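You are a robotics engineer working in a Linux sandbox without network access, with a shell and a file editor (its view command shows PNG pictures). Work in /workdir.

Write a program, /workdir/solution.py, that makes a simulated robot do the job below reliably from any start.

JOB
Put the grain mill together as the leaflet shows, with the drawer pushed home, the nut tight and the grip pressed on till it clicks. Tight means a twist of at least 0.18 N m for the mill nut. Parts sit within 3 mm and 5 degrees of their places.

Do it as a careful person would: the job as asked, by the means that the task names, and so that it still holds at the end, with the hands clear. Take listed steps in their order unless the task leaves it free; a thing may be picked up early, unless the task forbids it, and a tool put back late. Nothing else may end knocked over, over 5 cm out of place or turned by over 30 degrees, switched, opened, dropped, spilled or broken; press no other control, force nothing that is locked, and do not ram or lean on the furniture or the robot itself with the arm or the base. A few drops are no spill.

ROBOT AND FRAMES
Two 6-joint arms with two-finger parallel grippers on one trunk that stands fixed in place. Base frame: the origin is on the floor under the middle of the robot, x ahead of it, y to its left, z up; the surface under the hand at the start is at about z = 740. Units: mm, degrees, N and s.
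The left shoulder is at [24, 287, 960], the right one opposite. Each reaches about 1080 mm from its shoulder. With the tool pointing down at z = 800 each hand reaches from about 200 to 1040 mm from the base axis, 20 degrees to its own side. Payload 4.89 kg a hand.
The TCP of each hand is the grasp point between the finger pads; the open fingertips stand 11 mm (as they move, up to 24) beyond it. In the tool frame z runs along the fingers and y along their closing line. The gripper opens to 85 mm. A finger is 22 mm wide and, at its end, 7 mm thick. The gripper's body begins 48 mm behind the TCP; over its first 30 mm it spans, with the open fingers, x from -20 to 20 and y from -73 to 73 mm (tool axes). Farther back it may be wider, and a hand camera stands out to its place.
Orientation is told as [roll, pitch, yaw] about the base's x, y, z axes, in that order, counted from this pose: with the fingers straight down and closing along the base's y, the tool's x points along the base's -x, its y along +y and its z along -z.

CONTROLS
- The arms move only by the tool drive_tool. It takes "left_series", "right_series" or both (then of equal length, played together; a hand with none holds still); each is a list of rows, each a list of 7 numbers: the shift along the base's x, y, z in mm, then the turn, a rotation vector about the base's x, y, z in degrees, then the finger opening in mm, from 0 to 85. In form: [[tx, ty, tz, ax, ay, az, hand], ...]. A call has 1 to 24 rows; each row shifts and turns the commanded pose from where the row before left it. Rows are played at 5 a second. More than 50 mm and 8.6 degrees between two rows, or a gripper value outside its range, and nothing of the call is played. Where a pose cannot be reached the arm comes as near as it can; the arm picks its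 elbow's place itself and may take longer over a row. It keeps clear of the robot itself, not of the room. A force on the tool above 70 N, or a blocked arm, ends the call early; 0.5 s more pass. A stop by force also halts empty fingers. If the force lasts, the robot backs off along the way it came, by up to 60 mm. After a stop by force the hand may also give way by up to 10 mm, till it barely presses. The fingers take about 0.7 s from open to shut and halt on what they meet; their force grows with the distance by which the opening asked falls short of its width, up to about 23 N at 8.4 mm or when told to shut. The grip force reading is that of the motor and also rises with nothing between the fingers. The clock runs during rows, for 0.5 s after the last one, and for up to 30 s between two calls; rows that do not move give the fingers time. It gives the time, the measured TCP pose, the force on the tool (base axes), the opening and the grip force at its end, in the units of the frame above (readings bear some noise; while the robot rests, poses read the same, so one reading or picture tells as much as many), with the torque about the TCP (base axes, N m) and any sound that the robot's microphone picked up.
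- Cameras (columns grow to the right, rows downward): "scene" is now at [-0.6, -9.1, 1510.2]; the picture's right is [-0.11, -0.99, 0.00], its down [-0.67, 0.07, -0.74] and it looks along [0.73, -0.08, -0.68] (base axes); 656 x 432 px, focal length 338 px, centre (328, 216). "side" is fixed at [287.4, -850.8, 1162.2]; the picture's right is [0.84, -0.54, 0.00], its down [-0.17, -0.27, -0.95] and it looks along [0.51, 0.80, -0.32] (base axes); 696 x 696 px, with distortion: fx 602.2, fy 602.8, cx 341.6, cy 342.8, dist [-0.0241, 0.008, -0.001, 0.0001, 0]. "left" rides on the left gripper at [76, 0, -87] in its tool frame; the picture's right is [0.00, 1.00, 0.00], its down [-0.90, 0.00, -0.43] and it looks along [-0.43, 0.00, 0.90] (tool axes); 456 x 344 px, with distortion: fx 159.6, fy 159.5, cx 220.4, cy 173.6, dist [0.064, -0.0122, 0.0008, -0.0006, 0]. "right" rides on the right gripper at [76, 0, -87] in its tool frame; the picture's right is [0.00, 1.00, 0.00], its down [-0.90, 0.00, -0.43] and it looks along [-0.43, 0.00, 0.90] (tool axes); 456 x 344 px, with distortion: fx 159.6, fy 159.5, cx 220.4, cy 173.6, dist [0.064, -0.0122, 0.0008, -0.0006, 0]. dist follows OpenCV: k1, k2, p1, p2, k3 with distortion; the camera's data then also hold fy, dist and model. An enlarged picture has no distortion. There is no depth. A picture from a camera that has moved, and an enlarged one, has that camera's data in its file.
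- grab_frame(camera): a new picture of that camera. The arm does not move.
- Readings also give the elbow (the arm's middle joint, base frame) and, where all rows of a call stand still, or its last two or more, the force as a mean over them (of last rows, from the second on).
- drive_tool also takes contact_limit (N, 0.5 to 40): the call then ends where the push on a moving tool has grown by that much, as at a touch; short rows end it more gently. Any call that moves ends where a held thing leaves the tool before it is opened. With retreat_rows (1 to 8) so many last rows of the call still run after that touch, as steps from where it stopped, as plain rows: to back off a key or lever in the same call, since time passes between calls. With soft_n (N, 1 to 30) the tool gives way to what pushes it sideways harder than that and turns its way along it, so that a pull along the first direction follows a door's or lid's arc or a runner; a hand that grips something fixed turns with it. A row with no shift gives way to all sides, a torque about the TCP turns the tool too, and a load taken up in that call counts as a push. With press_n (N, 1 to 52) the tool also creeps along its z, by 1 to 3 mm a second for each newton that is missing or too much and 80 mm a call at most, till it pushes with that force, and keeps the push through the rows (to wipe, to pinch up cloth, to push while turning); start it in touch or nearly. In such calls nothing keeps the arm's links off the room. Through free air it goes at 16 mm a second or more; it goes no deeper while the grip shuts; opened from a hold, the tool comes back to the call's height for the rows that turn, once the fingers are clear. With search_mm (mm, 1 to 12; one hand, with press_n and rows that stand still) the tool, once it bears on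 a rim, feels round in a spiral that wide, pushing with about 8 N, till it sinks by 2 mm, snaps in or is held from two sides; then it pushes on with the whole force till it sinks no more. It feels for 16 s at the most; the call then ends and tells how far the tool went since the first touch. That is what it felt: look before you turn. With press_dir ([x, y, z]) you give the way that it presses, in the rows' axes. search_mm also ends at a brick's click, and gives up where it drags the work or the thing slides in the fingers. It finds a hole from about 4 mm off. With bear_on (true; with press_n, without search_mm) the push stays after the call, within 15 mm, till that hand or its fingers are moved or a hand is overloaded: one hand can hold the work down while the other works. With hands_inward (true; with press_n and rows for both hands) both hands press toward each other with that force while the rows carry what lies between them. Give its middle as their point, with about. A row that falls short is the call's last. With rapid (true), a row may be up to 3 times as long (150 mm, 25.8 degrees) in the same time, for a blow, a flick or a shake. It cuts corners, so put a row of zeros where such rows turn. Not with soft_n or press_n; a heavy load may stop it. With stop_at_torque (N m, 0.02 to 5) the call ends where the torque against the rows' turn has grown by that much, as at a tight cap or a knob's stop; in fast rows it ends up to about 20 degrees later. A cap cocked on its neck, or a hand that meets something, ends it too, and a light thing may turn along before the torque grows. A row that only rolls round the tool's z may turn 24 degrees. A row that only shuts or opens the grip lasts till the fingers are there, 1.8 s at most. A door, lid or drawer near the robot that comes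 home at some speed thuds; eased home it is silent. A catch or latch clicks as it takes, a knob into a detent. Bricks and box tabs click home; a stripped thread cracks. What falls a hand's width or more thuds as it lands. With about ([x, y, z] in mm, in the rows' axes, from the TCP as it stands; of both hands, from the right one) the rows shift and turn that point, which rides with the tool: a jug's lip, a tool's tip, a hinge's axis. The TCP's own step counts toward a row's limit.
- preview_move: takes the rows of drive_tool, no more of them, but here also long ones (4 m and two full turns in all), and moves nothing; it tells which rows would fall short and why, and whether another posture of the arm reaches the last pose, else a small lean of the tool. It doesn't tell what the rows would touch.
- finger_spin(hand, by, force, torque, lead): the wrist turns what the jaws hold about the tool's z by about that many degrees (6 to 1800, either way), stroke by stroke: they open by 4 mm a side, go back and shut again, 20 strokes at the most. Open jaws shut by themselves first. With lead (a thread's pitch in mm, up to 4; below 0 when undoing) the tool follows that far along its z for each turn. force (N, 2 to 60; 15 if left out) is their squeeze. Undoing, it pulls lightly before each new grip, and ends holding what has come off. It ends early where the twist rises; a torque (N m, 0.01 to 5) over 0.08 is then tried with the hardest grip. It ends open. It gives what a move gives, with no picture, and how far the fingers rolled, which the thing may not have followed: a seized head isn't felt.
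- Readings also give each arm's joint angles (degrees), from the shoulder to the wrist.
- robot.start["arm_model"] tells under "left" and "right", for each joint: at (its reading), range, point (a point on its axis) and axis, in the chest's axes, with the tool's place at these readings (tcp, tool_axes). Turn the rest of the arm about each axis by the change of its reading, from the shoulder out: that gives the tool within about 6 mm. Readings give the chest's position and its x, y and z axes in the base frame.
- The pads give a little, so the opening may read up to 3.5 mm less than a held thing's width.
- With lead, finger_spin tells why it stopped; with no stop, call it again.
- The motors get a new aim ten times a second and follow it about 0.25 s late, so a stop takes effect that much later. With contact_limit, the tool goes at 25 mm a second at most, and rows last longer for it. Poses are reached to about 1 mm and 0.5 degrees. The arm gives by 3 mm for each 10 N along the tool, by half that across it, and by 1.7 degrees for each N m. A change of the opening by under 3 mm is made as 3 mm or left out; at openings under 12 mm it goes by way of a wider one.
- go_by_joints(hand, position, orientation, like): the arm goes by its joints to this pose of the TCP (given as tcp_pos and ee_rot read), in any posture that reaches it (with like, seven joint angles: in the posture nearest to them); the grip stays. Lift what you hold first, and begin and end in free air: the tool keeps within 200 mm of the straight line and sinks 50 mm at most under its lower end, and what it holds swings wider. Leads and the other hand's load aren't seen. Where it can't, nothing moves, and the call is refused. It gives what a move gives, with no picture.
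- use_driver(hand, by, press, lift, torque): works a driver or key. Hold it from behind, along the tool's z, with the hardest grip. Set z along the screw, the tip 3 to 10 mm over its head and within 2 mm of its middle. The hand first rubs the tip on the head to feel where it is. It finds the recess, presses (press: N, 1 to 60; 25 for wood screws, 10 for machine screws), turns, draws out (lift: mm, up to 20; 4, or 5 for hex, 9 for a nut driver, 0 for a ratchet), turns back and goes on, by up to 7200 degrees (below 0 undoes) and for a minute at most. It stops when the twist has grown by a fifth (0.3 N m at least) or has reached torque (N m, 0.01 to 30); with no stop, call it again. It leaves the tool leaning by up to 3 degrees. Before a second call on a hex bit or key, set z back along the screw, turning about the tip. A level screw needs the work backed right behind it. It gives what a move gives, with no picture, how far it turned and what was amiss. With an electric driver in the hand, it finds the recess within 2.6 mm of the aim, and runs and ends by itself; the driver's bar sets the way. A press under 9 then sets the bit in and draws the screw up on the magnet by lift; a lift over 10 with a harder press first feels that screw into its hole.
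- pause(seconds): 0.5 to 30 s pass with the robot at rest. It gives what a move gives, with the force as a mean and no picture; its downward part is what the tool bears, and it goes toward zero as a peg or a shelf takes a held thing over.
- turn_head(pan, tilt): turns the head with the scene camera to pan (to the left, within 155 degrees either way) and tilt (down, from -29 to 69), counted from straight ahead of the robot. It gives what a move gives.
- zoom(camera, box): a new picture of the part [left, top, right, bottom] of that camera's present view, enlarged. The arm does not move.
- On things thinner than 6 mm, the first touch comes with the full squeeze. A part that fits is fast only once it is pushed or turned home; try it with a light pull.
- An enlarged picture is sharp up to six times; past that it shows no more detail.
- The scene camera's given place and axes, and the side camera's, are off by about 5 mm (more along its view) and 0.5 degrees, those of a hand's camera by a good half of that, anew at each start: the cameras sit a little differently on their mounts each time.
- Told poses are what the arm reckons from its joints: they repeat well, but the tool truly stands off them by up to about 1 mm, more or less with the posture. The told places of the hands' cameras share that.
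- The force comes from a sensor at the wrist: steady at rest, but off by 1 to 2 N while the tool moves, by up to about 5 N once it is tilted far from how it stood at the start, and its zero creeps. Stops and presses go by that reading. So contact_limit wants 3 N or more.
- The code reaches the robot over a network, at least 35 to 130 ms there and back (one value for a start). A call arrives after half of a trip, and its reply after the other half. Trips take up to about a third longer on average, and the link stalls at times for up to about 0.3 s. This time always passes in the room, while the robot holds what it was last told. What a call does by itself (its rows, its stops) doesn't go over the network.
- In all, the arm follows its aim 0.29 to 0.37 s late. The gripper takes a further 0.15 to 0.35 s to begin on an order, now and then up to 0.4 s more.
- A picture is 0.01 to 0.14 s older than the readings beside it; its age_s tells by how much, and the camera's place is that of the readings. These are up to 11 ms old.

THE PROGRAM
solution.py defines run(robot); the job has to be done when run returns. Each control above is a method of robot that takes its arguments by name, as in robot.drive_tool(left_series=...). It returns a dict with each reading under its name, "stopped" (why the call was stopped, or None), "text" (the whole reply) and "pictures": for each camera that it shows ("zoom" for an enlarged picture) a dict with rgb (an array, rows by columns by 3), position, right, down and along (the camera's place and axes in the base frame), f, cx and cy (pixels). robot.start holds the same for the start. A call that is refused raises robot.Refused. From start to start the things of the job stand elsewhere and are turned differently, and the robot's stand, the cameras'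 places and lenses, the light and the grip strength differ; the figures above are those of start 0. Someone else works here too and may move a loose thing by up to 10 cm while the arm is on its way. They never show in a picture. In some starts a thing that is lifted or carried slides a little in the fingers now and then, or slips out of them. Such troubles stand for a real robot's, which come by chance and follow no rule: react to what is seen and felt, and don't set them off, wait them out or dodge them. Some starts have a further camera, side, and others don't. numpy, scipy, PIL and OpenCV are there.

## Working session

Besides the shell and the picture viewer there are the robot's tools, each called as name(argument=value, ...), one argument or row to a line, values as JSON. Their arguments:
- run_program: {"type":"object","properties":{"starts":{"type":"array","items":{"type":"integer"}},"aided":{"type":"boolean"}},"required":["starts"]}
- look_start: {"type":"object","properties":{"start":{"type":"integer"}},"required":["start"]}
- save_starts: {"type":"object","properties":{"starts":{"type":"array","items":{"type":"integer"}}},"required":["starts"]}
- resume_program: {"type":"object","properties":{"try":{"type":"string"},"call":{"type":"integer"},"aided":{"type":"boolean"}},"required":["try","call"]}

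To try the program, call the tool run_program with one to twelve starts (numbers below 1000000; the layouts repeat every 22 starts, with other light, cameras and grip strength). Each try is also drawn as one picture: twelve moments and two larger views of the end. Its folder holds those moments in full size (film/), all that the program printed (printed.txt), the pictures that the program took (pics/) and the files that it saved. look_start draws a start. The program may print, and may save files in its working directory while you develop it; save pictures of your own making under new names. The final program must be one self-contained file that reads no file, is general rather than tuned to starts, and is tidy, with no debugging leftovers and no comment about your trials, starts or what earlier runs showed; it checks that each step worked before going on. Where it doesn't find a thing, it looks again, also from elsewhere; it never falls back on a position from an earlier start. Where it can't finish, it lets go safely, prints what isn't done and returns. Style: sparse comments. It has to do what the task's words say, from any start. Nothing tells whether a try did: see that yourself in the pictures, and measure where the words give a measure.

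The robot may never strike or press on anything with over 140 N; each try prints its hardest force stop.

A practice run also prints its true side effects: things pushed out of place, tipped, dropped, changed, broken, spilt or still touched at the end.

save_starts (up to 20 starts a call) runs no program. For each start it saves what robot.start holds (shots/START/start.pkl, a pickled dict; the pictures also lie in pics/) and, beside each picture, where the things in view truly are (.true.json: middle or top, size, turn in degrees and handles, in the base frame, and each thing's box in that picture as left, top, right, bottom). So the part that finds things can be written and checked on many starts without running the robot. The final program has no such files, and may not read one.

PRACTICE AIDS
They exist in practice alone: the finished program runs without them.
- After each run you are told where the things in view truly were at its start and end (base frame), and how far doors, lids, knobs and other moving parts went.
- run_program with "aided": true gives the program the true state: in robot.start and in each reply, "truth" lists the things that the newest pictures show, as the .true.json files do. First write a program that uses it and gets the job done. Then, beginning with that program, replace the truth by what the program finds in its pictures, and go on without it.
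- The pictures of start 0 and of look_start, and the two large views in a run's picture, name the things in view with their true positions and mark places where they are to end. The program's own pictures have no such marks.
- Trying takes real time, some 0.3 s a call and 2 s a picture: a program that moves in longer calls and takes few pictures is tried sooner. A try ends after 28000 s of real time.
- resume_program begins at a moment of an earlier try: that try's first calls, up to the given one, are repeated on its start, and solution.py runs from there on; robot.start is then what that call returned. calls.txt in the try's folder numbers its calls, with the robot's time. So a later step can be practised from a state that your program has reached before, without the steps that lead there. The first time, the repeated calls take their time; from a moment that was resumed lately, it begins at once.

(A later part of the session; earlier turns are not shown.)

```bash
cd /workdir && cat src/g_work.py
```

```text
# ---------------------------------------------------------------- taking and placing

SEEN = 0.45
FURROWS_SHOW = 0.09


class Way:
    """Where a part is to go: the grasps that may be used, the poses in which it may end, the offset from which it
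    comes in, and how far above the end the fingers may stop."""

    def __init__(self, grasps, ends, back, short=0.0):
        self.grasps, self.ends, self.back, self.short = grasps, ends, back, short

    def choices(self, hold, width):
        return self.ends, np.zeros(len(self.ends))


class WayAside(Way):
    """To one of some open spots, as near the right way up as the grasp allows; the part topples the rest."""

    def __init__(self, name, spots):
        super().__init__(all_grasps(name), None, UP * 40)
        self.name = name
        self.spots = np.array([shift(*spot) @ turn('z', a) for spot in spots for a in range(0, 360, 20)])

    def choices(self, hold, width):
        shape, usual, ends, costs = SHAPES[self.name], ATTITUDES[self.name][0], [], []
        tilts = [turn('y', lean) for lean in range(-90, 91, 10)]
        tilts += [turn('x', side) @ turn('y', lean) for side in (-30, 30, -45, 45) for lean in (-25, 0, 25)]
        for T in [usual] + [tilt @ DOWN @ hold for tilt in tilts]:
            T = resting(shape, shift(*-apply(T, shape.middle)) @ T)
            drop = max(3 - apply(T @ inverse(hold), Gripper.at(width).points)[:, 2].min(), 0)
            if drop < 25:
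                ends += list(self.spots @ shift(z=drop) @ T)
                costs += [askew(self.name, T) / 8 + drop / 4] * len(self.spots)
        return np.array(ends), np.array(costs)


def askew(name, pose):
    """By how many degrees a part is off its usual tilt."""
    off = abs(angle_between(pose[:3, 2], UP) - angle_between(ATTITUDES[name][0][:3, 2], UP))
    return min(off, 180 - off) if name == 'washer' else off


def best_fit(shape, starts, *arguments):
    return max((fit(shape, T, *arguments) for T in starts), key=lambda result: result[1])


def squared(name, pose):
    """A lying round part's pose, turned about its axis so that its y is level."""
    lying = name in (*ROUND, 'runner') and abs(pose[2, 2]) < 0.9
    return pose @ turn('z', heading(-pose[2, :3])) if lying else pose


def flipped(pose, thickness=20.0):
    """A flat part's pose with its faces swapped."""
    return pose @ shift(z=thickness) @ turn('x', 180)


def calmed(name, pose, pivot):
    """The nearest pose in which the part could rest on a level floor, turned about a point of its own."""
    up = max((pose[:3, :3] @ attitude[2, :3] for attitude in ATTITUDES[name]), key=lambda v: v[2])
    righting = unit(np.cross(up, UP)) * angle_between(up, UP)
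    return nudged(pose, np.r_[0, 0, 0, righting], apply(pose, pivot))


class Worker(Cell):
    """Plans, takes and carries."""

    def place_costs(self, hand, hold, width, way, relief, leeway=0.0):
        ends, cost = way.choices(hold, width)
        tools, ease = ends @ inverse(hold), leeway * unit(way.back)
        cost[~hand.reaches(tools @ shift(z=3 * leeway - 45), relief)] = np.inf
        for offset, openings in ((UP * way.short + ease, [width, width + 8]), (way.back - ease, [width])):
            able = np.isfinite(cost)
            cost[able] += hand.strain(shift(*offset) @ tools[able], relief, openings)
        return cost

    def pick_costs(self, hand, grasps, pose, relief):
        at = pose @ np.array([g.frame for g in grasps])
        turned = 3 - np.einsum('nij,ij->n', at[:, :3, :3], hand.pose[:3, :3])
        cost = np.array([g.cost for g in grasps]) + np.where(at[:, 2, 2] < -0.3, turned / 10, np.inf)
        for T in self.missed:
            cost += 8 * (np.linalg.norm(at[:, :3, 3] - T[:3, 3], axis=1) < 14) * (abs(at[:, :3, 1] @ T[:3, 1]) > 0.85)
        for width, opening in {(g.width, g.opening) for g in grasps}:
            sized = np.array([(g.width, g.opening) == (width, opening) for g in grasps])
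            for poses in (at, at @ shift(z=-20), at @ shift(z=-45), shift(z=25) @ at):
                shut = poses is at
                able = np.flatnonzero(np.isfinite(cost) & sized)
                cost[able] += hand.strain(poses[able], relief, [opening] + [width] * shut) * (1 if shut else 0.2)
        return cost

    def plan(self, name, way, hands=None, without=None):
        """The hand and grasp that take the part most easily from where it is to the end of the way, if any do."""
        relief, least, best = self.relief(name, without), np.inf, (None, None)
        any_spin = isinstance(way, WayAside) and name in (*ROUND, 'runner')
        for hand in hands or self.hands:
            picks, known = self.pick_costs(hand, way.grasps, self.poses[name], relief) + 0.3 * hand.parked, {}
            for k in np.argsort(picks):
                if picks[k] >= least or len(known) == 80:
                    break
                grasp, hold = way.grasps[k], inverse(way.grasps[k].settled)
                kind = tuple(hold[:3, 2:].round(2).flat) if any_spin else k
                if kind not in known:
                    known[kind] = self.place_costs(hand, hold, grasp.width, way, relief).min()
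                if picks[k] + known[kind] < least:
                    least, best = picks[k] + known[kind], (hand, grasp)
        log('plan', name, type(way).__name__, round(least, 1), best[0] and best[0].side, best[1] and ((self.poses[name] @ best[1].frame)[:3, 2].round(2), inverse(best[1].frame)[:3, 3].round(0), round(best[1].cost, 1)))  # DEV
        return best

    def stances(self, hand, poses, points, things):
        """Those of the poses that are clear, with how well each shows the points."""
        relief, poses, points = self.relief(), np.array(poses), points[::max(1, len(points) // 40)]
        clear = hand.reaches(poses, relief, 1) & (relief.room(placed(poses, hand.body())) >= 10)
        return [(hand.sees(T, points, things).mean(), T) for T in poses[clear]]

    def upper_half(self, name):
        points = apply(self.poses[name], SHAPES[name].cloud)
        return points[np.argsort(-points[:, 2])[:len(points) // 2]]

    def aside(self, hand, name, near):
        """A list with the place beside and above `near` that shows a part best; empty if none is clear."""
        offsets = [offset + UP * rise for offset in ring(75, 8) for rise in (25, 70)] + [-near[:3, 2] * 60]
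        poses = [shift(*offset) @ near for offset in offsets]
        stances = self.stances(hand, poses, self.upper_half(name), self.things(name))
        return [T for _, T in sorted(stances, key=lambda r: distance(r[1], hand.pose) / 2000 - r[0])[:1]]

    def inspect(self, name):
        """Looks at a part from above, from two sides, to learn how it lies."""
        points = self.upper_half(name)
        top = np.r_[points[:, :2].mean(0), points[:, 2].max()]
        hands = sorted(self.hands, key=lambda hand: distance(hand.perch, self.poses[name]))
        for lean, hand in itertools.product((0, -20, -35), hands):
            poses = [shift(*top) @ turn('y', lean) @ turn('z', a) @ DOWN @ shift(10, 0, -back)
                     for a in range(0, 360, 30) for back in (55, 110, 170)]
            stances = [(sight - T[2, 3] / 400, T) for sight, T in self.stances(hand, poses, points, self.things(name))]
            pairs = [(a + b, A, B) for (a, A), (b, B) in itertools.combinations(stances, 2)
                     if 80 < np.linalg.norm(twist_between(A, B)) < 130]
            if pairs:
                hand.set_fingers(85)
                self.study(hand, name, best_of(pairs)[1:])
                break
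        self.unsure.discard(name)

    def has_tube(self, name):
        """Whether the runner's tube shows on a stone, seen at a slant from two sides."""
        pose, others = self.poses[name], self.things('runner', 'bed stone')
        pose = flipped(pose) if pose[2, 2] < -0.7 else pose
        points, stances = apply(pose, SHAPES['runner'].cloud), []
        hand = min(self.hands, key=lambda hand: distance(hand.perch, pose))
        for offset in ring(250, 12):
            poses = [shift(*(pose[:3, 3] + offset)[:2], 1075) @ turn('z', a) @ shift(76) @ DOWN
                     for a in range(-120, 121, 30)]
            stances += [(sight - abs(heading(-T[:3, 0])) / 900, T)
                        for sight, T in self.stances(hand, poses, points, others)]
        views = []
        for T in best_of((a + b - distance(A, B) / 3000, A, B) for (a, A), (b, B) in itertools.combinations(stances, 2)
                         if distance(A, B) > 250)[1:]:
            hand.travel(T)
            views += hand.view_of(points, 25)
        starts = [pose] + [shift(z=z) @ calmed('runner', pose, (0, 0, 20)) for z in (0, 7)]
        pose = best_fit(SHAPES['runner'], starts, views, (4, 4, 3, 3, 3, 10), (4, 3, 2, 1.2), others)[0]
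        share = best_fit(TUBE, [pose @ turn('z', a) for a in (0, 20, 40)], views, (1.5, 1.5, 1.5, 1, 1, 10),
                         (2, 1.2, 0.8), others)[1]
        log('tube', name, round(share, 2), err('runner', pose)); snap('tube', views, [(SHAPES['runner'], pose)])  # DEV
        return share > 0.5

    def take_stock(self, shots, names):
        """The stones look alike from above; they change names if each one belies its own."""
        super().take_stock(shots, names)
        stones = [name for name in ('runner', 'bed stone') if name in self.poses]
        if 'bed stone' in names and 'bed stone' in self.poses: self.has_tube('bed stone')  # DEV
        if 'bed stone' in names and all(self.has_tube(name) != (name == 'runner') for name in stones):
            for name, pose in [(name, self.poses.pop(name)) for name in stones]:
                self.poses['bed stone' if name == 'runner' else 'runner'] = flipped(pose) if pose[2, 2] < -0.7 else pose
            self.unsure |= {'runner', 'bed stone'}

    def refit(self, name, views):
        """Fits a loose part to close views, from more starts if one does not settle it."""
        shape, pose, others = SHAPES[name], self.poses[name], self.things(name)
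        middle = apply(pose, shape.middle)
        sight = unit(sum(unit(middle - view.pose[:3, 3]) for view in views))

        def best(starts, tilt):
            fits = [fit(shape, T, views, (4, 4, 3, tilt, tilt, 5 if len(turns_for(name, T, 180)) > 1 else 0.01),
                        (3, 2, 1.2, 0.7, 0.5), others) for T in starts]
            found, share = max(fits, key=lambda result: result[1])
            return squared(name, found), share

        starts = [pose @ turn('z', a) for a in ((0, 20, 40) if name == 'runner' else (0,))]
        if name == 'crank' and abs(pose[2, 2]) < 0.5:
            # On its edge the crank shows little but a line.
            starts = [T @ shift(x) for T in (pose, flipped(pose, 7.8)) for x in range(-40, 41, 10)]
        if name == 'nut' or (name in self.unsure and name in ROUND):
            lies = [turn('z', a) @ T @ shift(*-shape.middle) for T in ATTITUDES[name] for a in turns_for(name, T, 30)]
            floor = apply(pose, shape.cloud)[:, 2].min()
            starts += [shift(*middle[:2], floor) @ resting(shape, T) for T in lies]
        found, share = best(starts, 4)
        if share < 0.65:
            found, share = best([found] + [shift(*d) @ pose for d in (-9 * sight, 9 * sight, *ring(5, 4))], 4)
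        calm, calm_share = best([calmed(name, found, shape.middle)], 0.01)
        log('refit', name, round(share, 2), round(calm_share, 2), round(angle_between(found[:3, 2], UP), 1))  # DEV
        if calm_share > share - 0.05:
            found, share = calm, calm_share
        if name == 'bed stone':
            found = self.furrowed(found, views)
        return self.supported(name, found, sight), share

    @staticmethod
    def furrowed(pose, views):
        """Of the bed stone's pose and its flipped twin, the one that has the furrows where they show."""
        twins = [pose, flipped(pose)]
        _, k, view = best_of((unit(view.pose[:3, 3] - pose[:3, 3]) @ T[:3, 2], k, view)
                             for k, T in enumerate(twins) for view in views)
        log('furrows', k, round(furrows_aligned(twins[k], [view])[1], 3))  # DEV
        return squared('bed stone', twins[k if furrows_aligned(twins[k], [view])[1] > FURROWS_SHOW else 1 - k])

    def study(self, hand, name, stances, views=()):
        """Looks at a loose part from each stance and corrects its pose; returns all the views."""
        shape, views, found = SHAPES[name], list(views), self.poses[name]
        for T in stances:
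            hand.travel(T)
            latest = hand.view_of(apply(self.poses[name], shape.cloud), 25 if name in self.unsure else 12)
            views += latest
            found, share = self.refit(name, views) if latest else (found, 0.0)
            still = fit(shape, found, latest, (1, 1, 1, 0.01, 0.01, 0.01), (1.5, 0.8), self.things(name))[1]
            log('study', name, round(share, 2), round(still, 2), 'moved', (apply(found, shape.middle) - apply(self.poses[name], shape.middle)).round(1), 'tilt', round(angle_between(found[:3, 2], UP), 1), err(name, found))  # DEV
            snap('study_' + name, views, [(shape, found)])  # DEV
            if min(share, still) < SEEN:
                self.lose(name, 'is not where it was', self.poses[name])
        self.poses[name] = found
        return views

    def find_slot(self, hand, views):
        """Turns the bed stone's pose so that its x runs along the slot; returns whether a mouth of it showed."""
        name = 'bed stone'
        pose, others, relief = furrows_aligned(self.poses[name], views)[0], self.things(name), self.relief()
        mouths = np.array([pose @ turn('z', a) @ shift(29.1, 0, 3) for a in range(0, 360, 30)])
        places = ((-38, 0, 0, 75), (-25, 20, 0, 75), (-25, 0, 70, 75), (-25, 0, -70, 75), (0, -30, 120, 70),
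                  (0, -30, -120, 70), (-38, 0, 0, 150), (-20, 0, 110, 130), (-20, 0, -110, 130))
        stances = np.array([shift(*pose[:3, 3]) @ turn('z', a) @ turn('y', lean) @ DOWN @ shift(x, y, -back)
                            for a in range(0, 360, 20) for lean, x, y, back in places])
        stances = stances[hand.reaches(stances, relief, 3) & (relief.room(placed(stances, hand.body())) >= 10)]
        shows = np.zeros((len(stances), 6))
        for k, T in enumerate(stances):
            facing = np.einsum('ij,ij->i', unit(apply(T, CAMERA[:3, 3]) - mouths[:, :3, 3]), mouths[:, :3, 0])
            shows[k] = (facing * hand.sees(T, mouths[:, :3, 3], others, 1)).reshape(2, 6).max(0)
        dark, shown = np.zeros(6), np.zeros(6)
        for _ in range(4):
            gain = np.maximum(np.minimum(shows, 0.6) - shown, 0).sum(1)
            if gain.max(initial=0) < 0.1:
                break
            k = np.argmax(gain - np.array([np.linalg.norm(twist_between(T, hand.pose)) for T in stances]) / 400)
            hand.travel(stances[k])
            for view in hand.view_of(apply(pose, SHAPES[name].cloud), 4):
                near = fit(SHAPES[name], pose, [view], (1, 1, 1, 0.01, 0.01, 0.01), (1.2, 0.7, 0.4), others)[0]
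                seen, facing = notch_evidence(near, view, others)
                dark = np.where(facing > shown, seen, dark)
                log('notch', seen, facing, shows[k])  # DEV
                snap('notch', [view], [(SHAPES[name], near)])  # DEV
            shown = np.maximum(shown, shows[k])
            if dark.max() > 0.28:
                break
        self.poses[name] = pose @ turn('z', 30 * np.argmax(dark))
        log('slot', dark, err(name, self.poses[name]))  # DEV
        return np.diff(np.sort(dark))[-1] > (0.15 if shown.min() < 0.4 else 0.06)

    def close_on(self, hand, name, grasp):
        """Moves in and shuts the fingers; returns where the intended grasp lies in the tool's frame."""
        at, gripper = self.poses[name] @ grasp.frame, Gripper.at(grasp.width)
        tips = apply(at, gripper.points[gripper.is_finger])
        # A grasp close to the floor takes its height from a touch.
        low = (tips[:, 2] - self.relief(name).under(tips)).min() < (4 if name == 'washer' else 2.5)
        deeper = UP * -5 * low
        hand.settle(at @ shift(z=-32))
        if hand.feel(at[:3, 2] * 26, 5, 4) or hand.feel(at[:3, 3] + deeper - hand.pose[:3, 3], 4, 1.2):
            if (inverse(at) @ hand.pose)[2, 3] < -3:
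                hand.slide(at[:3, 2] * -45)
                raise Setback(f'the fingers met something on the way to the {name}')
            hand.slide(UP * 1.2)
        hand.set_fingers(0)
        log('closed', name, hand.width, hand.read('grip_force'), hand.read('force'), (hand.pose[:3, 3] - at[:3, 3]).round(1))  # DEV
        if not -4.5 < hand.width - grasp.width < 3:
            hand.withdraw(grasp.opening)
            raise Setback(f'the fingers did not close on the {name}')
        return inverse(hand.pose) @ at

    def line_up(self, hand, name, way, views):
        """Brings the open hand before a part, looking again after each large move; returns the grasp, if any."""
        for _ in range(3):
            grasp = self.plan(name, way, [hand])[1]
            if grasp is None:
                break
            if abs(hand.opening - grasp.opening) > 1:
                hand.set_fingers(grasp.opening)
            before = self.poses[name] @ grasp.frame @ shift(z=-45)
            if not alike(before, hand.pose, 12, 25):
                views = self.study(hand, name, [before], views)
            if alike(before, self.poses[name] @ grasp.frame @ shift(z=-45), 6, 6):
                return grasp
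        return None

    def take(self, name, way, slot=False):
        """Takes a part up in a grasp that suits the way; returns the hand, or None if there is no such grasp."""
        if name in self.unsure:
            self.inspect(name)
        hand, grasp = self.plan(name, way)
        if hand is None or (slot and askew(name, self.poses[name]) > 20):
            return None
        hand.set_fingers(grasp.opening)
        before = self.poses[name] @ grasp.frame @ shift(z=-45)
        views = self.study(hand, name, [*self.aside(hand, name, before), before])
        if slot and not self.find_slot(hand, views):
            return None
        grasp = self.line_up(hand, name, way, views)
        if grasp is None:
            return None
        self.missed.append(self.poses[name] @ grasp.frame)
        try:
            miss = self.close_on(hand, name, grasp)
        except Setback:
            self.unsure.add(name)
            if self.on_mill(name):
                self.lose(name, 'was not between the fingers', self.poses[name])
            raise
        hand.holds, hand.held_width = name, hand.width
        hand.hold = shift(miss[0, 3], 0, miss[2, 3]) @ inverse(grasp.settled)
        self.lost.pop(name, None)
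        pose, mill = self.poses.pop(name), self.poses['housing']
        threaded = np.hypot(*(pose - mill)[:2, 3]) < 6
        hand.slide(UP * (mill[2, 3] + SHAFT_TOP + 15 - pose[2, 3] if threaded else 25), 5)
        log('lifted', hand.width, hand.read('force'), hand.read('moment'))  # DEV
        self.check_load(hand)
        self.missed.clear()
        return hand

    def check_load(self, hand):
        """Measures how the part sits in the fingers."""
        shape, tool = SHAPES[hand.holds], hand.pose
        expected = tool @ hand.hold
        views = hand.view_of(apply(expected, shape.cloud), 12)
        arguments = views, (1.5, 0.7, 1.5, 2, 4, 2), (2, 1.2, 0.7, 0.4), self.things(), tool[:3, :3]
        pose, share = fit(shape, expected, *arguments)
        for spins in ((0,), (-26, -13, 13, 26) * (hand.holds == 'crank')):
            if share < 0.7:
                slides = itertools.product((-5, 0, 5), (-4, 0, 4, 9), (-10, 0, 10), spins)
                starts = [tool @ shift(x, 0, z) @ turn('y', a) @ hand.hold @ turn('z', b) for x, z, a, b in slides]
                pose, share = best_fit(shape, [pose] + starts, *arguments)
        if hand.holds in ROUND:
            pose = pose @ turn('z', -twist_between(np.eye(4), inverse(expected) @ pose)[2])
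        if hand.holds == 'bed stone':
            aligned, contrast = furrows_aligned(pose, views)
            pose = aligned if contrast > FURROWS_SHOW else pose
        log('load', hand.holds, round(share, 2), (apply(inverse(tool) @ pose, shape.middle) - apply(hand.hold, shape.middle)).round(2), twist_between(hand.hold, inverse(tool) @ pose).round(1), err(hand.holds, pose))  # DEV
        snap('load_' + hand.holds, views, [(shape, pose)])  # DEV
        if share < SEEN:
            self.unsure.add(hand.holds)
            raise Setback(f'the {hand.holds} has shifted in the fingers')
        hand.hold = inverse(tool) @ pose

    def best_end(self, hand, way):
        """The index of the way's end that suits the held part best."""
        cost = self.place_costs(hand, hand.hold, hand.held_width, way, self.relief(), 3.0)
        ends = way.choices(hand.hold, hand.held_width)[0]
        roll = hand.arm.joints(ends @ inverse(hand.hold))[:, 5] - hand.arm.joints(hand.pose)[5]
        cost += np.nan_to_num(np.abs(roll)) / 200
        if np.isinf(cost.min()):
            raise Setback(f'the {hand.holds} cannot be placed from this grasp')
        return np.argmin(cost)

    def let_go(self, hand, gap=14):
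        name, hand.holds = hand.holds, None
        self.poses[name] = hand.pose @ hand.hold
        hand.withdraw(hand.held_width + gap)

    def way_aside(self, name):
        """To the roomiest spot on each side of the table's near part."""
        taken = cKDTree(np.argwhere(self.relief(name).height[::4, ::4] > TABLE + 1) * 4 * Relief.CELL + Relief.ORIGIN)
        best = []
        for hand in self.hands:
            spots = np.array([(max(self.front + 170, 480) + x, y * hand.outward)
                              for x in range(0, 200, 20) for y in range(40, 460, 20)])
            room = np.minimum(taken.query(spots)[0] - SHAPES[name].radius, 90)
            remote = np.linalg.norm(spots - (600, 260 * hand.outward), axis=1)
            best.append((*spots[np.argmax(room - remote / 10)], TABLE))
        return WayAside(name, best)

    def put_down(self, hand):
        """Lowers the held part onto an open spot by touch."""
        name, way = hand.holds, self.way_aside(hand.holds)
        end = way.choices(hand.hold, hand.held_width)[0][self.best_end(hand, way)]
        goal = end @ inverse(hand.hold)
        hand.travel(shift(*way.back) @ goal)
        hand.sink(goal[2, 3] - 15)
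        self.let_go(hand)
        log('put down', name, self.poses[name][:3, 3], 'askew', round(askew(name, end)), 'tool', goal[:3, 2], (hand.pose @ shift(z=45) - goal)[:3, 3].round(1))  # DEV
        if askew(name, end) > 8:
            self.unsure.add(name)

    def set_aside(self, name):
        """Moves a part to an open spot and rights it, or else moves a loose part that hems it in."""
        self.require(name)
        loose = [other for other in PARTS if other in self.poses and other not in self.fitted]
        for other in sorted(loose, key=lambda other: distance(self.poses[other], self.poses[name]))[:4]:
            if other == name or self.plan(name, self.way_aside(name), without=other)[0]:
                hand = self.take(other, self.way_aside(other))
                if hand:
                    self.put_down(hand)
                    return self.survey() if other in self.unsure else None
        self.lose(name, 'cannot be reached', self.poses[name])
```

```bash
cd /workdir && cat src/ee_grasp.py src/f_cell.py
```

```text
# ---------------------------------------------------------------- grasps

Grasp = namedtuple('Grasp', 'frame settled width opening cost')


def pinches(sites, width, gap, leans, depths, sides=(0,), cost=0.0, best_lean=0, per_lean=1 / 15, offsets=(0,)):
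    """Grasps that close along each site's y: leaning about that line, tipped across it, and with the fingertips
    some depth beyond the site and some way beside it. A tipped grasp settles into the square one as it closes."""
    for site, lean, side, depth, offset in itertools.product(sites, leans, sides, depths, offsets):
        tool = turn('y', lean) @ DOWN @ shift(offset, 0, depth - fingertip(width))
        yield Grasp(site @ turn('x', side) @ tool, site @ tool, width, min(85, width + gap),
                    cost + abs(abs(lean) - best_lean) * per_lean + abs(side) / 3 + (max(depths) - depth) / 6)


def around(site, step=20):
    return [turn('z', a) @ site for a in range(0, 360, step)]


def both_ways(site):
    return [site, site @ turn('z', 180)]


def by_hub(depth, tip, cost):
    for spin, width, extra in ((26, 31, 0), (-26, 31, 0), (0, 33.5, 2)):
        yield from pinches(both_ways(shift(z=4) @ turn('z', spin)), width, 18, range(-30, 31, 10), (depth,),
                           range(-tip, tip + 1, 5), cost + extra)


TIPPED = (0, -6, 6, -12, 12)
GRASPS = {
    'drawer': [*pinches([T for x in (-23, 23) for T in both_ways(shift(x, -3.8, 33))], 7.6, 18, (0,), (9,), TIPPED),
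               *pinches(both_ways(shift(0, -3.8, 46)), 7.6, 18, (0, -12, 12, -24, 24, -36, 36), (7.3,), TIPPED, 4)],
    'bed stone': [*pinches(around(turn('z', 15) @ shift(z=16), 30), 58, 20, (-40, 43), (8,), best_lean=43),
                  *pinches(around(shift(z=16), 30), 58, 20, (-40, 43), (8,), cost=1.5, best_lean=43)],
    'runner': [*pinches(around(shift(z=58)), 23.6, 24, (0, -12, 12, -24, 24, -36, 36), (18,))],
    'hopper': [*pinches([T for site in both_ways(shift(0, 51, 87)) for T in around(site)], 4.5, 20,
                        (0, -10, 10, -20, 20), (7, 10))],
    'crank': [*by_hub(3, 5, 2), *by_hub(6, 15, 0.8), *by_hub(9, 15, 0.3), *by_hub(11, 15, 0)],
    'washer': [*pinches(around(shift(z=1.9), 15), 25.6, 16, (0, -10, 10), (5.5, 8.5)),
               *pinches(around(shift(z=1.9), 15), 25.6, 12, (0, -10, 10), (-1.5, 0.5), (0, -8, 8, -16, 16), cost=3)],
    'nut': [*pinches(around(shift(z=10.6)), 30, 18, (0,), (3, 5, 7, 9))],
    'grip': [*pinches(both_ways(shift(z=29)), 30, 18, [a for b in range(30, 100, 8) for a in (b, -b)], (6, 9, 12),
                      best_lean=50)]}
PIN_GRASPS = [*pinches(both_ways(shift(CRANK_THROW, 0, 22)), 7.2, 24, (0, -15, 15, -30, 30), (6,))]
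SHAFT_GRASPS = [*pinches(around(shift(z=112), 10), 7.8, 34, (-42, 42), (12,), best_lean=42)]


def spare(sites, width, gap, least, most, depths):
    leans = [sign * lean for lean in range(least, most + 1, 10) for sign in (1, -1)]
    return [*pinches(sites, width, gap, leans, depths, cost=1, per_lean=0)]


def endwise(length, depths):
    """Grasps that close along a round part's axis."""
    sites = [T for site in both_ways(np.eye(4)) for T in around(shift(z=length / 2) @ turn('x', 90) @ site, 10)]
    return [*pinches(sites, length, 14, (0,), depths, (0, -12, 12), cost=4)]


def by_crank_arm():
    """Grasps of the crank by its edges, at the arm or the weight, and by its faces."""
    def sites(site, leans):
        return [T for lean in leans for T in both_ways(site @ turn('y', lean))]

    across = [*range(-40, 41, 10), *range(140, 221, 10)]
    for x, width, leans in ((32, 21, across), (46, 20, across), (60, 18.5, range(-40, 221, 10)),
                            (-48, 41.6, range(-130, -49, 10))):
        yield from pinches(sites(shift(x, 0, 4), leans), width, 14, (0,), (1, 3, 8), cost=abs(x) / 3)
    for x in (0, 22, 40):
        yield from pinches(sites(shift(x, 0, 4) @ turn('x', 90), across), 7.8, 14, (0,), (2, 8), TIPPED, 5 + x / 3)


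# Grasps that only serve to set a part aside or to turn it over.
SPARE_GRASPS = {
    'drawer': spare([T for x in (-55, 55) for T in both_ways(shift(x, -3.8, 22))], 7.6, 18, 180, 180, (12,))
    + spare([T for x in (-39.7, 39.7) for T in both_ways(shift(x, 45, 36) @ turn('z', 90))], 4.8, 20, 0, 50, (9,)),
    'bed stone': spare(around(shift(z=6)) + around(shift(z=14)), 58, 16, 0, 180, (7,)) + endwise(20, (-12,)),
    'runner': spare(around(shift(z=50)), 23.6, 20, 40, 100, (10,)),
    'hopper': spare(around(shift(z=24)), 76.2, 9, 70, 180, (9,)),
    'crank': spare(both_ways(shift(z=4)), 33.2, 14, 120, 180, (4, 8)) + [*by_hub(1, 5, 14), *by_crank_arm()],
    'washer': spare(around(shift(z=1.9)), 25.6, 14, 40, 140, (6,)) + endwise(3.8, (-3,))
    + [*pinches(around(shift(z=1.9), 15), 25.6, 10, (-35, -22, 22, 35), (-1, 0), cost=5, offsets=(-7, 7))],
    'nut': spare(around(shift(z=7)) + around(shift(z=11)), 30, 14, 10, 180, (3, 7)) + endwise(16, (2,)),
    'grip': spare(around(shift(z=29)), 30, 14, 20, 180, (3, 8)) + endwise(41.5, (3, 6))}


@lru_cache(None)
def all_grasps(name):
    """Every grasp of a part, and for tight corners variations of them: off centre, with the fingers barely open."""
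    usual, rng, tight = GRASPS[name] + SPARE_GRASPS[name], np.random.default_rng(0), []
    for k in rng.integers(len(usual), size=4000):
        g, (spin, x, z, lean) = usual[k], rng.uniform((-10, -6, -2, -5), (10, 6, 1, 5))
        spin, off = turn('z', spin * (name in ROUND)), shift(x, 0, z) @ turn('y', lean)
        opening = min(g.opening, g.width + 8)
        tight.append(Grasp(spin @ g.frame @ off, spin @ g.settled @ off, g.width, opening, g.cost + 10 - 3 * z))
    return usual + tight
# ---------------------------------------------------------------- what stands where

PARTS = ('drawer', 'bed stone', 'runner', 'hopper', 'crank', 'washer', 'nut', 'grip')
SOUGHT = ('board:1', 'board:2', 'leaflet', 'hopper', 'drawer', 'runner', 'bed stone', 'rests', 'crank', 'nut', 'grip',
          'washer')
SEATS = {'drawer': shift(0, -49.3, 13.5), 'bed stone': shift(z=84), 'runner': shift(z=104.5), 'hopper': shift(z=81),
         'crank': shift(z=180.2), 'washer': shift(z=188.2), 'nut': shift(z=192), 'grip': shift(CRANK_THROW, 0, 188.2)}
UNKNOWN = Shape().box(0, 900, -800, 800, 0, SHAFT_TOP + 5, 'dark').box(180, 900, -800, 800, 0, 270, 'dark').done(200)
SURE = 0.3
MOUNT_SPREAD = (3, 3, 4, 0.3, 0.3, 0.3)


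def shape_of(name):
    return SHAPES[name.split(':')[0]]


class Cell:
    """The robot, and where each thing is believed to be."""

    def __init__(self, robot):
        self.robot, self.reading = robot, robot.start
        self.mounts = {'left': np.eye(4), 'right': np.eye(4)}
        self.hands = [Hand(self, side) for side in self.mounts]
        self.poses, self.fitted, self.unexplored, self.sounds = {}, [], shift(500, 0, TABLE), ''
        self.unsure, self.lost, self.missed = set(), {}, []
        # A choice among no candidates or a pose out of reach ends in a ValueError or LookupError.
        self.troubles = Setback, robot.Refused, ValueError, LookupError
        self.rounds = itertools.cycle([(0, 250, 0), (50, 120, -20), (-60, 400, 20)])

    def call(self, name, **arguments):
        self.reading = getattr(self.robot, name)(**arguments)
        self.sounds += str(self.reading.get('heard', ''))
        if self.reading.get('heard'): log('HEARD', self.reading['heard'])  # DEV
        return self.reading

    def note(self, name, pose):
        """Notes a thing's new pose; the housing takes the fitted parts along."""
        for part in self.fitted * (name == 'housing'):
            self.poses[part] = pose @ inverse(self.poses[name]) @ self.poses[part]
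        self.poses[name] = pose

    def lose(self, name, how, seen_last):
        """Forgets a part's pose. `lost` lists where it went missing, and then where it seemed to be but was not."""
        self.poses.pop(name, None)
        self.lost.setdefault(name, []).append(apply(seen_last, LOOKS[name].anchor))
        self.unsure.add(name)
        raise Setback(f'the {name} {how}')

    def require(self, name):
        if name not in self.poses:
            del self.lost.get(name, [])[1:]
            raise Setback(f'the {name} is not to be seen')

    @property
    def front(self):
        """Where the table's near edge is at the most, judging by the boards on it."""
        return max([T[0, 3] - 420 for name, T in self.poses.items() if name.startswith('board')], default=430)

    def on_mill(self, name):
        return name in self.poses and apply(self.poses[name], shape_of(name).cloud)[:, 2].min() > TABLE + 60

    def things(self, *but):
        return [(shape_of(name), T) for name, T in self.poses.items() if name not in but]

    def relief(self, *but):
        return Relief(self.things(*but) + ([] if self.unexplored is None else [(UNKNOWN, self.unexplored)]))

    def supported(self, name, pose, sight=-UP):
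        """A part's pose, moved along a line of sight until the part just rests on what is under it."""
        points, relief = apply(pose, SHAPES[name].cloud), Relief(self.things(name))
        if points[:, 2].min() > TABLE + 60:
            return pose
        floors = np.array([relief.under(points + offset) for offset in ring(3, 6)])
        floors[floors > points[:, 2].min() + 12] = TABLE
        rise = np.clip(0, (floors.min(0) - points[:, 2]).max(), (floors.max(0) - points[:, 2]).max())
        return shift(*sight * rise / sight[2]) @ pose if abs(rise) < 10 else pose

    def scan(self):
        """Pictures of the table from two places for each hand; each scan has other places."""
        x, y, spin = next(self.rounds)
        shots = []
        for hand in self.hands:
            for ahead, lean in ((590 + x, 0), (830 + min(x, 0), -12)):
                attitude = turn('z', spin * hand.outward) @ turn('y', lean) @ DOWN
                hand.travel(shift(ahead, y * hand.outward, 1075) @ attitude)
                shots.append(hand.tiles())
        return shots

    def circle(self, point):
        """Overviews of a place from four sides."""
        overviews, relief = [], self.relief()
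        for spin in next(self.rounds)[2] + np.array([45, 135, -135, -45]):
            T = shift(*point[:2], 1075) @ turn('z', spin) @ shift(-54) @ DOWN
            costs = [hand.strain(T[None], relief, [85])[0] + hand.parked for hand in self.hands]
            if np.isfinite(min(costs)):
                hand = self.hands[np.argmin(costs)]
                hand.travel(T)
                views = hand.tiles()
                self.devviews += views  # DEV
                overviews.append(Overview(views))
        return overviews

    def calibrate(self, hand):
        """Corrects the hand camera's mount from looks at the housing with the wrist turned many ways."""
        shape, relief = SHAPES['housing'], self.relief()
        target, sight = apply(self.poses['housing'], (0, 0, 70)), turn('y', -18)[:3, 2]
        stances = []
        for spin, lean, side in itertools.product(range(0, 360, 20), range(-40, 41, 20), (-25, 0, 25)):
            T = turn('z', spin) @ turn('x', side) @ turn('y', lean) @ DOWN
            ray, eye = T[:3, :3] @ sight, apply(T, CAMERA[:3, 3])
            if ray[2] < -0.68:
                stances.append(shift(*target + ray * (1015 + eye[2] - target[2]) / ray[2] - eye) @ T)
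        stances = np.array(stances)
        roomy = relief.room(placed(stances, Gripper.at(85).points)) >= 20
        stances = stances[hand.reaches(stances, relief, 8) & roomy]
        turns = np.einsum('aij,bij->ab', stances[:, :3, :3], stances[:, :3, :3])
        chosen = [int(turns.sum(1).argmin())]
        while len(chosen) < 5:
            chosen.append(int(turns[:, chosen].max(1).argmin()))
        views = []
        for T in sorted(stances[chosen], key=lambda T: hand.arm.joints(T)[5]):
            hand.travel(T)
            views += hand.view_of(apply(self.poses['housing'], shape.cloud))
        results = []
        for spin in range(0, 360, 90):
            self.mounts[hand.side] = np.eye(4)
            pose, share = fit(shape, self.poses['housing'] @ turn('z', spin), views, (5, 5, 0.1, 0.02, 0.02, 2),
                              (5, 4, 3, 2, 1.2, 0.8, 0.5, 0.5), self.things('housing'), mount_spread=MOUNT_SPREAD)
            results.append((share, pose, self.mounts[hand.side]))
        share, self.poses['housing'], self.mounts[hand.side] = best_of(results)
        snap('calibrate', views, [(shape, self.poses['housing'])])  # DEV
        log('calibrate', hand.side, round(share, 2), self.mounts[hand.side][:3, 3].round(1), err('housing', self.poses['housing']))  # DEV
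        if share < 0.6:
            self.mounts[hand.side] = np.eye(4)
            raise Setback('the housing is not where it was')

    def allowed(self, name, places):
        """Which of the places a thing could be at."""
        x, y, z = places.T
        if name.startswith('board'):
            boards = [T[:3, 3] for key, T in self.poses.items() if key.startswith('board') and key != name]
            return np.all([np.linalg.norm(places - board, axis=1) > 200 for board in boards] + [z < TABLE + 1], 0)
        if name == 'leaflet':
            return (z < TABLE + 1) & (x > self.poses['housing'][0, 3])
        refuted = self.lost.get(name, [])[1:][-4:]
        if name == 'washer':
            # The holes in these parts resemble a washer.
            refuted += [self.poses[key][:3, 3] for key in {'crank', 'bed stone'} & set(self.poses) - set(self.fitted)]
        rules = [np.hypot(x - p[0], y - p[1]) > 20 for p in refuted]
        if 'leaflet' in self.poses:
            rules.append((np.abs(apply(inverse(self.poses['leaflet']), places)[:, :2]) > (210, 95)).any(1))
        return np.all(rules + [np.abs(y) < 640, x < self.front + 790], 0)

    def seek(self, name, overviews):
        """The pose of a thing that agrees best with the overviews, and how well."""
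        if name == 'rests':
            boards = [T for key, T in self.poses.items() if key.startswith('board')]
            fits = [fit(SHAPES[name], T @ turn('z', a), overviews, [0.01] * 6, (1.5,), self.things(name))
                    for T in boards for a in (0, 180)]
            return best_of([(0.0, None)] + [(share, pose) for pose, share in fits])
        carried = self.fitted * (name == 'housing')
        arguments = name.split(':')[0], overviews, self.things(name, *carried), partial(self.allowed, name)
        score, pose = search(*arguments)
        if name in self.unsure or (name in PARTS and score < SURE):
            self.unsure.add(name)
            for lie in range(1, len(ATTITUDES[name])):
                agreed, other = search(*arguments, lie)
                # A washer on its rim is unlikely, and any straight edge resembles one.
                score, pose = best_of([(score, pose), (agreed * (0.7 if name == 'washer' else 1), other)])
        if carried and score:
            # Under its parts the housing looks alike from all four sides.
            pose = pose @ turn('z', 90 * round(twist_between(pose, self.poses[name])[2] / 90))
        return score, pose

    def hunt(self, name, overviews, guess):
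        """Like `seek`, with more looks at where a part went missing; it may lie any way up, or on its seat."""
        near, others = self.lost[name][0], self.things(name)
        overviews = overviews + self.circle(near)
        snap('circle_' + name, self.devviews, []); pickle.dump((name, self.lost[name], dict(self.poses)), open(f"rummage_{STATE['n']:03d}.pkl", 'wb'))  # DEV
        arguments = name, overviews, others, partial(self.allowed, name)
        results = [self.seek(name, overviews), rummage(*arguments, near)]
        if name == 'crank' and best_of(results)[0] < 1.5 * SURE:
            tries = [rolled(*arguments, pose) for _, pose in results if pose is not None]
            results += [(score / 1.12, pose) for score, pose in tries]
        if guess is not None:
            results.append(judge(SHAPES[name], guess, overviews, others, ON_FLOOR))
        if PARTS.index(name) == len(self.fitted):
            seats = [shift(z=z) @ self.poses['housing'] @ SEATS[name] for z in (0, 5, 10)]
            seated = [judge(SHAPES[name], T, overviews, others, (1.5, 1.5, 2, 2, 2, 4)) for T in seats]
            results += [(score, pose) for score, pose in seated if score > 1.4 * SURE]
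        for s_, p_ in results: log('rummage', name, round(s_, 2), err(name, p_), p_ is not None and round(angle_between(p_[:3, 2], UP)))  # DEV
        return best_of(results)

    def find(self, name, overviews):
        """Notes where a thing shows in the overviews: where it was, or else wherever it agrees best."""
        score, pose = 0.0, None
        if name in self.poses:
            score, pose = judge(shape_of(name), self.poses[name], overviews, self.things(name), ON_FLOOR)
            log('still', name, round(score, 2), err(name, pose))  # DEV
        if score < 1.4 * SURE or name in self.unsure:
            score, pose = best_of([(score, pose), self.seek(name, overviews)])
            log('find', name, round(score, 2), err(name, pose))  # DEV
        if name in self.lost:
            score, pose = self.hunt(name, overviews, pose)
        if score > SURE:
            self.note(name, self.supported(name, pose) if name in PARTS else pose)

    def take_stock(self, shots, names):
        overviews = [Overview(views) for views in shots]
        self.devviews = [view for views in shots for view in views]; snap('scan', self.devviews, [])  # DEV
        for name in sorted(names, key=lambda name: name in self.lost):
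            self.find(name, overviews)
        self.require('housing')

    def explore(self):
        """The first look over the table; until it is done, the arms keep above whatever may stand there."""
        shots = self.scan()
        self.take_stock(shots, ['housing'])
        self.unexplored = shift(self.poses['housing'][0, 3] - 120, 0, TABLE)
        for hand in self.hands[::-1]:
            self.calibrate(hand)
        self.take_stock(shots, SOUGHT)
        for _ in range(2):
            missing = [name for name in SOUGHT if name not in self.poses]
            if set(missing) - {'rests'}:
                self.take_stock(self.scan(), missing)
        self.unexplored = None

    def survey(self):
        """Looks over the table again for everything that is not yet part of the mill."""
        loose = [name for name in SOUGHT if name not in self.fitted and not self.on_mill(name)]
        self.take_stock(self.scan(), ['housing'] + loose)
```

```bash
cd /workdir && cat dev/stub.py && cat dev/env.py && cat dev/res.sh && cat dev/lg.sh && cat src/i_run.py && cat build.py && awk '{print $1,$2,$4}' runs/068_start87/calls.txt | grep -v zoom | grep -v grab | awk '{printf "%s:%s:%s  ", $1,$2,substr($3,1,3)} END {print ""}' | fold -w 220
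```

```text
exec(open('/workdir/dev/harness.py').read())
def run(robot):
    drive(make(robot))
import sys,glob,os,pickle,json,time
sys.path[:0]=['/workdir','/workdir/dev']
for _f in sorted(glob.glob('/workdir/src/*.py')): exec(compile(open(_f).read(),_f,'exec'))
from mont import mont
TRUE={'mill housing':'housing','flour drawer':'drawer','bed stone':'bed stone','runner stone':'runner','hopper':'hopper','crank':'crank','thrust washer':'washer','mill nut':'nut','crank grip':'grip','stone board':'board','crank board':'board','mill leaflet':'leaflet'}
def overlay(v,items,z=1,col=(255,0,0)):
    im=cv2.resize(v.rgb,None,fx=z,fy=z,interpolation=cv2.INTER_CUBIC)
    for s,T in items:
        idx=v.outline(s,T,most=900)
        if len(idx)==0: continue
        uv=v.project(s,T,idx)[1]
        for u in uv: cv2.circle(im,tuple(int(x) for x in np.round(((u+.5)*z-.5)*8)),4,col,-1,cv2.LINE_AA,3)
    return im
# usage: res.sh RUN_DIR STATE
cat > /workdir/solution.py <<F
exec(open('/workdir/dev/harness.py').read())
def run(robot):
    def first(c):
        c.clear_hands(); c.survey()
    drive(make(robot,'/workdir/runs/$1/state_$2.pkl'), first if '$2'.startswith('setback') else True)
F
#!/bin/bash
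# lg.sh run start from-pattern [n]
grep -v -E "feel|^ *[0-9.]+ (still|tip|notch)|^ +[A-Za-z~^]|^<run" /workdir/runs/$1_start$2/log.txt | awk -v p="$3" 'f||$0~p{f=1;print}' | cut -c1-${5:-150} | head -${4:-60}
def run(robot):
    cell = Assembler(robot)
    try:
        cell.assemble()
    except Setback:
        print('Not done:', ', '.join(name for name in PARTS if name not in cell.fitted))
    cell.stand_back()
import glob,re
parts=[''.join(l for l in open(f) if not l.rstrip().endswith('# DEV')).strip('\n') for f in sorted(glob.glob('/workdir/src/*.py'))]
open('/workdir/solution.py','w').write('\n\n\n'.join(parts)+'\n')
1:3.3:dri  2:5.1:dri  7:8.2:dri  12:12.7:dri  13:16.1:dri  18:19.2:dri  23:35.9:dri  24:37.0:dri  26:41.5:dri  28:46.0:dri  30:50.7:dri  32:54.4:dri  34:60.9:dri  35:66.5:dri  36:68.0:dri  38:72.1:dri  40:77.0:dri  42:81
.1:dri  44:84.8:dri  46:119.2:dri  48:122.1:dri  50:124.7:dri  51:128.7:dri  53:130.3:dri  54:131.6:dri  55:132.9:dri  56:134.9:dri  57:136.7:dri  58:138.1:dri  59:140.6:dri  60:142.5:dri  61:144.2:dri  62:146.5:dri  65:
148.9:dri  68:150.5:dri  69:153.6:dri  71:156.0:dri  73:157.6:dri  74:158.8:dri  75:160.1:dri  76:162.2:dri  77:163.9:dri  78:165.4:dri  79:167.3:dri  81:170.9:dri  84:173.6:dri  87:176.3:dri  89:177.7:dri  90:179.0:dri 
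 91:180.3:dri  92:182.6:dri  93:183.9:dri  94:185.2:dri  95:186.5:dri  96:191.4:dri  97:193.3:dri  98:194.8:dri  99:196.2:dri  100:200.2:dri  101:202.9:dri  102:208.4:dri  103:211.9:dri  104:213.0:dri  105:214.7:dri  106
:216.4:dri  107:218.5:dri  110:220.8:dri  113:222.6:dri  114:225.7:dri  116:228.0:dri  118:230.3:dri  120:235.9:dri  122:237.4:dri  123:239.5:dri  124:241.2:dri  125:243.3:dri  126:245.2:dri  128:250.5:dri  131:253.4:dri
  134:256.0:dri  136:257.4:dri  137:258.6:dri  138:259.9:dri  139:265.4:dri  140:267.1:dri  141:269.7:dri  142:270.6:dri  143:272.6:dri  144:273.9:dri  145:275.4:dri  146:277.5:dri  149:279.8:dri  152:281.7:dri  153:284.
6:dri  155:287.1:dri  157:288.9:dri  158:290.2:dri  159:292.3:dri  160:294.2:dri  161:295.7:dri  162:297.6:dri  164:303.4:dri  165:305.1:dri  168:308.1:dri  171:310.2:dri  173:311.6:dri  174:313.6:dri  175:314.5:dri  176
:318.6:dri  177:322.7:dri  178:325.5:dri  179:326.4:dri  180:328.3:dri  181:329.6:dri  182:331.1:dri  183:333.2:dri  186:335.6:dri  189:338.1:dri  190:341.2:dri  192:343.6:dri  194:345.7:dri  195:347.0:dri  196:348.3:dri
  197:350.4:dri  198:352.2:dri  199:353.5:dri  200:355.6:dri  202:361.4:dri  203:364.9:dri  206:367.9:dri  209:370.2:dri  211:371.6:dri  212:377.1:dri  213:379.0:dri  214:381.7:dri  215:382.6:dri  216:384.4:dri  217:385.
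6:dri  218:386.9:dri  219:389.0:dri  222:391.3:dri  225:393.7:dri  226:399.0:dri  227:403.0:dri  229:405.3:dri  231:407.2:dri  232:408.5:dri  233:409.8:dri  234:411.9:dri  235:413.8:dri  236:415.9:dri  237:417.8:dri  239
:423.4:dri  240:426.5:dri  241:428.1:dri  242:429.0:dri  243:430.7:dri  244:431.9:dri  245:433.5:dri  246:435.8:dri  247:440.1:dri  248:444.1:dri  253:446.9:dri  258:451.8:dri  259:455.8:dri  264:458.6:dri  269:474.3:dri
  270:478.9:dri  272:481.3:dri  273:484.5:dri  274:487.2:dri  279:490.3:dri  284:494.2:dri  285:496.8:dri  290:499.8:dri  295:519.3:dri  300:523.8:dri  305:529.9:dri  306:533.4:dri  311:537.9:dri  316:569.0:dri  317:572.
6:dri  319:577.6:dri  321:579.4:dri  322:581.5:dri  324:583.6:dri  326:585.2:dri  327:586.5:dri  328:588.6:dri  329:590.5:dri  330:592.5:dri  331:594.4:dri  333:599.1:dri  334:600.5:dri  335:602.0:dri  336:604.1:dri  337
:607.2:dri  338:611.2:dri  343:614.0:dri  348:618.9:dri  349:622.9:dri  354:625.8:dri  359:644.6:dri  364:649.0:dri  369:655.0:dri  370:658.5:dri  375:662.9:dri  380:695.0:dri  381:698.9:dri  383:704.6:dri  384:707.5:dri
  386:709.3:dri  387:715.0:dri  388:719.1:dri  390:721.2:dri  392:722.8:dri  393:724.1:dri  394:725.4:dri  395:727.5:dri  396:729.2:dri  397:731.1:dri  398:733.0:dri  400:738.8:dri  401:743.0:dri  402:744.5:dri  403:746.
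0:dri  404:746.9:dri  405:751.4:dri  406:754.8:dri  411:757.8:dri  416:762.3:dri  417:765.7:dri  422:768.7:dri  427:784.6:dri  432:789.0:dri  437:794.1:dri  438:799.8:dri  443:804.1:dri  448:836.2:dri  449:839.7:dri  451
:843.8:dri  453:845.1:dri  454:850.0:dri  456:854.9:dri  458:859.7:dri  459:865.3:dri  460:868.0:dri  465:871.0:dri  470:874.9:dri  471:877.5:dri  476:880.6:dri  481:897.4:dri  486:901.9:dri  491:907.9:dri  492:911.4:dri
  497:915.9:dri  502:947.0:dri  503:952.0:dri  504:957.2:dri  506:961.5:dri  508:964.0:dri  509:969.2:dri  510:973.2:dri  515:976.1:dri  520:980.9:dri  521:985.0:dri  526:987.8:dri  531:1009.4:dri  536:1013.9:dri  541:10
20.0:dri  542:1023.5:dri  547:1028.0:dri  552:1059.1:dri  553:1063.9:dri  554:1067.2:dri  559:1070.2:dri  564:1074.6:dri  565:1078.0:dri  570:1081.1:dri  575:1096.9:dri  580:1101.2:dri  585:1106.4:dri  586:1112.0:dri  59
1:1116.5:dri  596:1147.6:dri  597:1151.6:dri  599:1156.5:dri  601:1157.8:dri  602:1163.3:dri  604:1167.4:dri  606:1171.7:dri  607:1176.7:dri  608:1179.3:dri  613:1182.3:dri  618:1186.2:dri  619:1188.8:dri  624:1191.8:dri
  629:1207.9:dri  634:1212.4:dri  639:1218.5:dri  640:1221.9:dri  645:1226.5:dri  650:1257.6:dri  651:1262.6:dri  652:1267.8:dri  654:1270.0:dri  655:1275.2:dri  656:1279.3:dri  661:1282.1:dri  666:1287.0:dri  667:1291.0
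:dri  672:1293.8:dri  677:1315.7:dri  682:1320.2:dri  687:1326.2:dri  688:1329.7:dri  693:1334.1:dri  698:1365.2:dri  699:1370.1:dri  700:1373.7:dri  705:1376.7:dri  710:1381.2:dri  711:1384.6:dri  716:1387.7:dri  721:14
06.5:dri  726:1411.0:dri  731:1416.2:dri  732:1421.8:dri  737:1426.2:dri  742:1457.4:dri  743:1461.4:dri  745:1466.4:dri  747:1467.6:dri  748:1473.1:dri  750:1477.2:dri  752:1481.6:dri  753:1486.6:dri  
```

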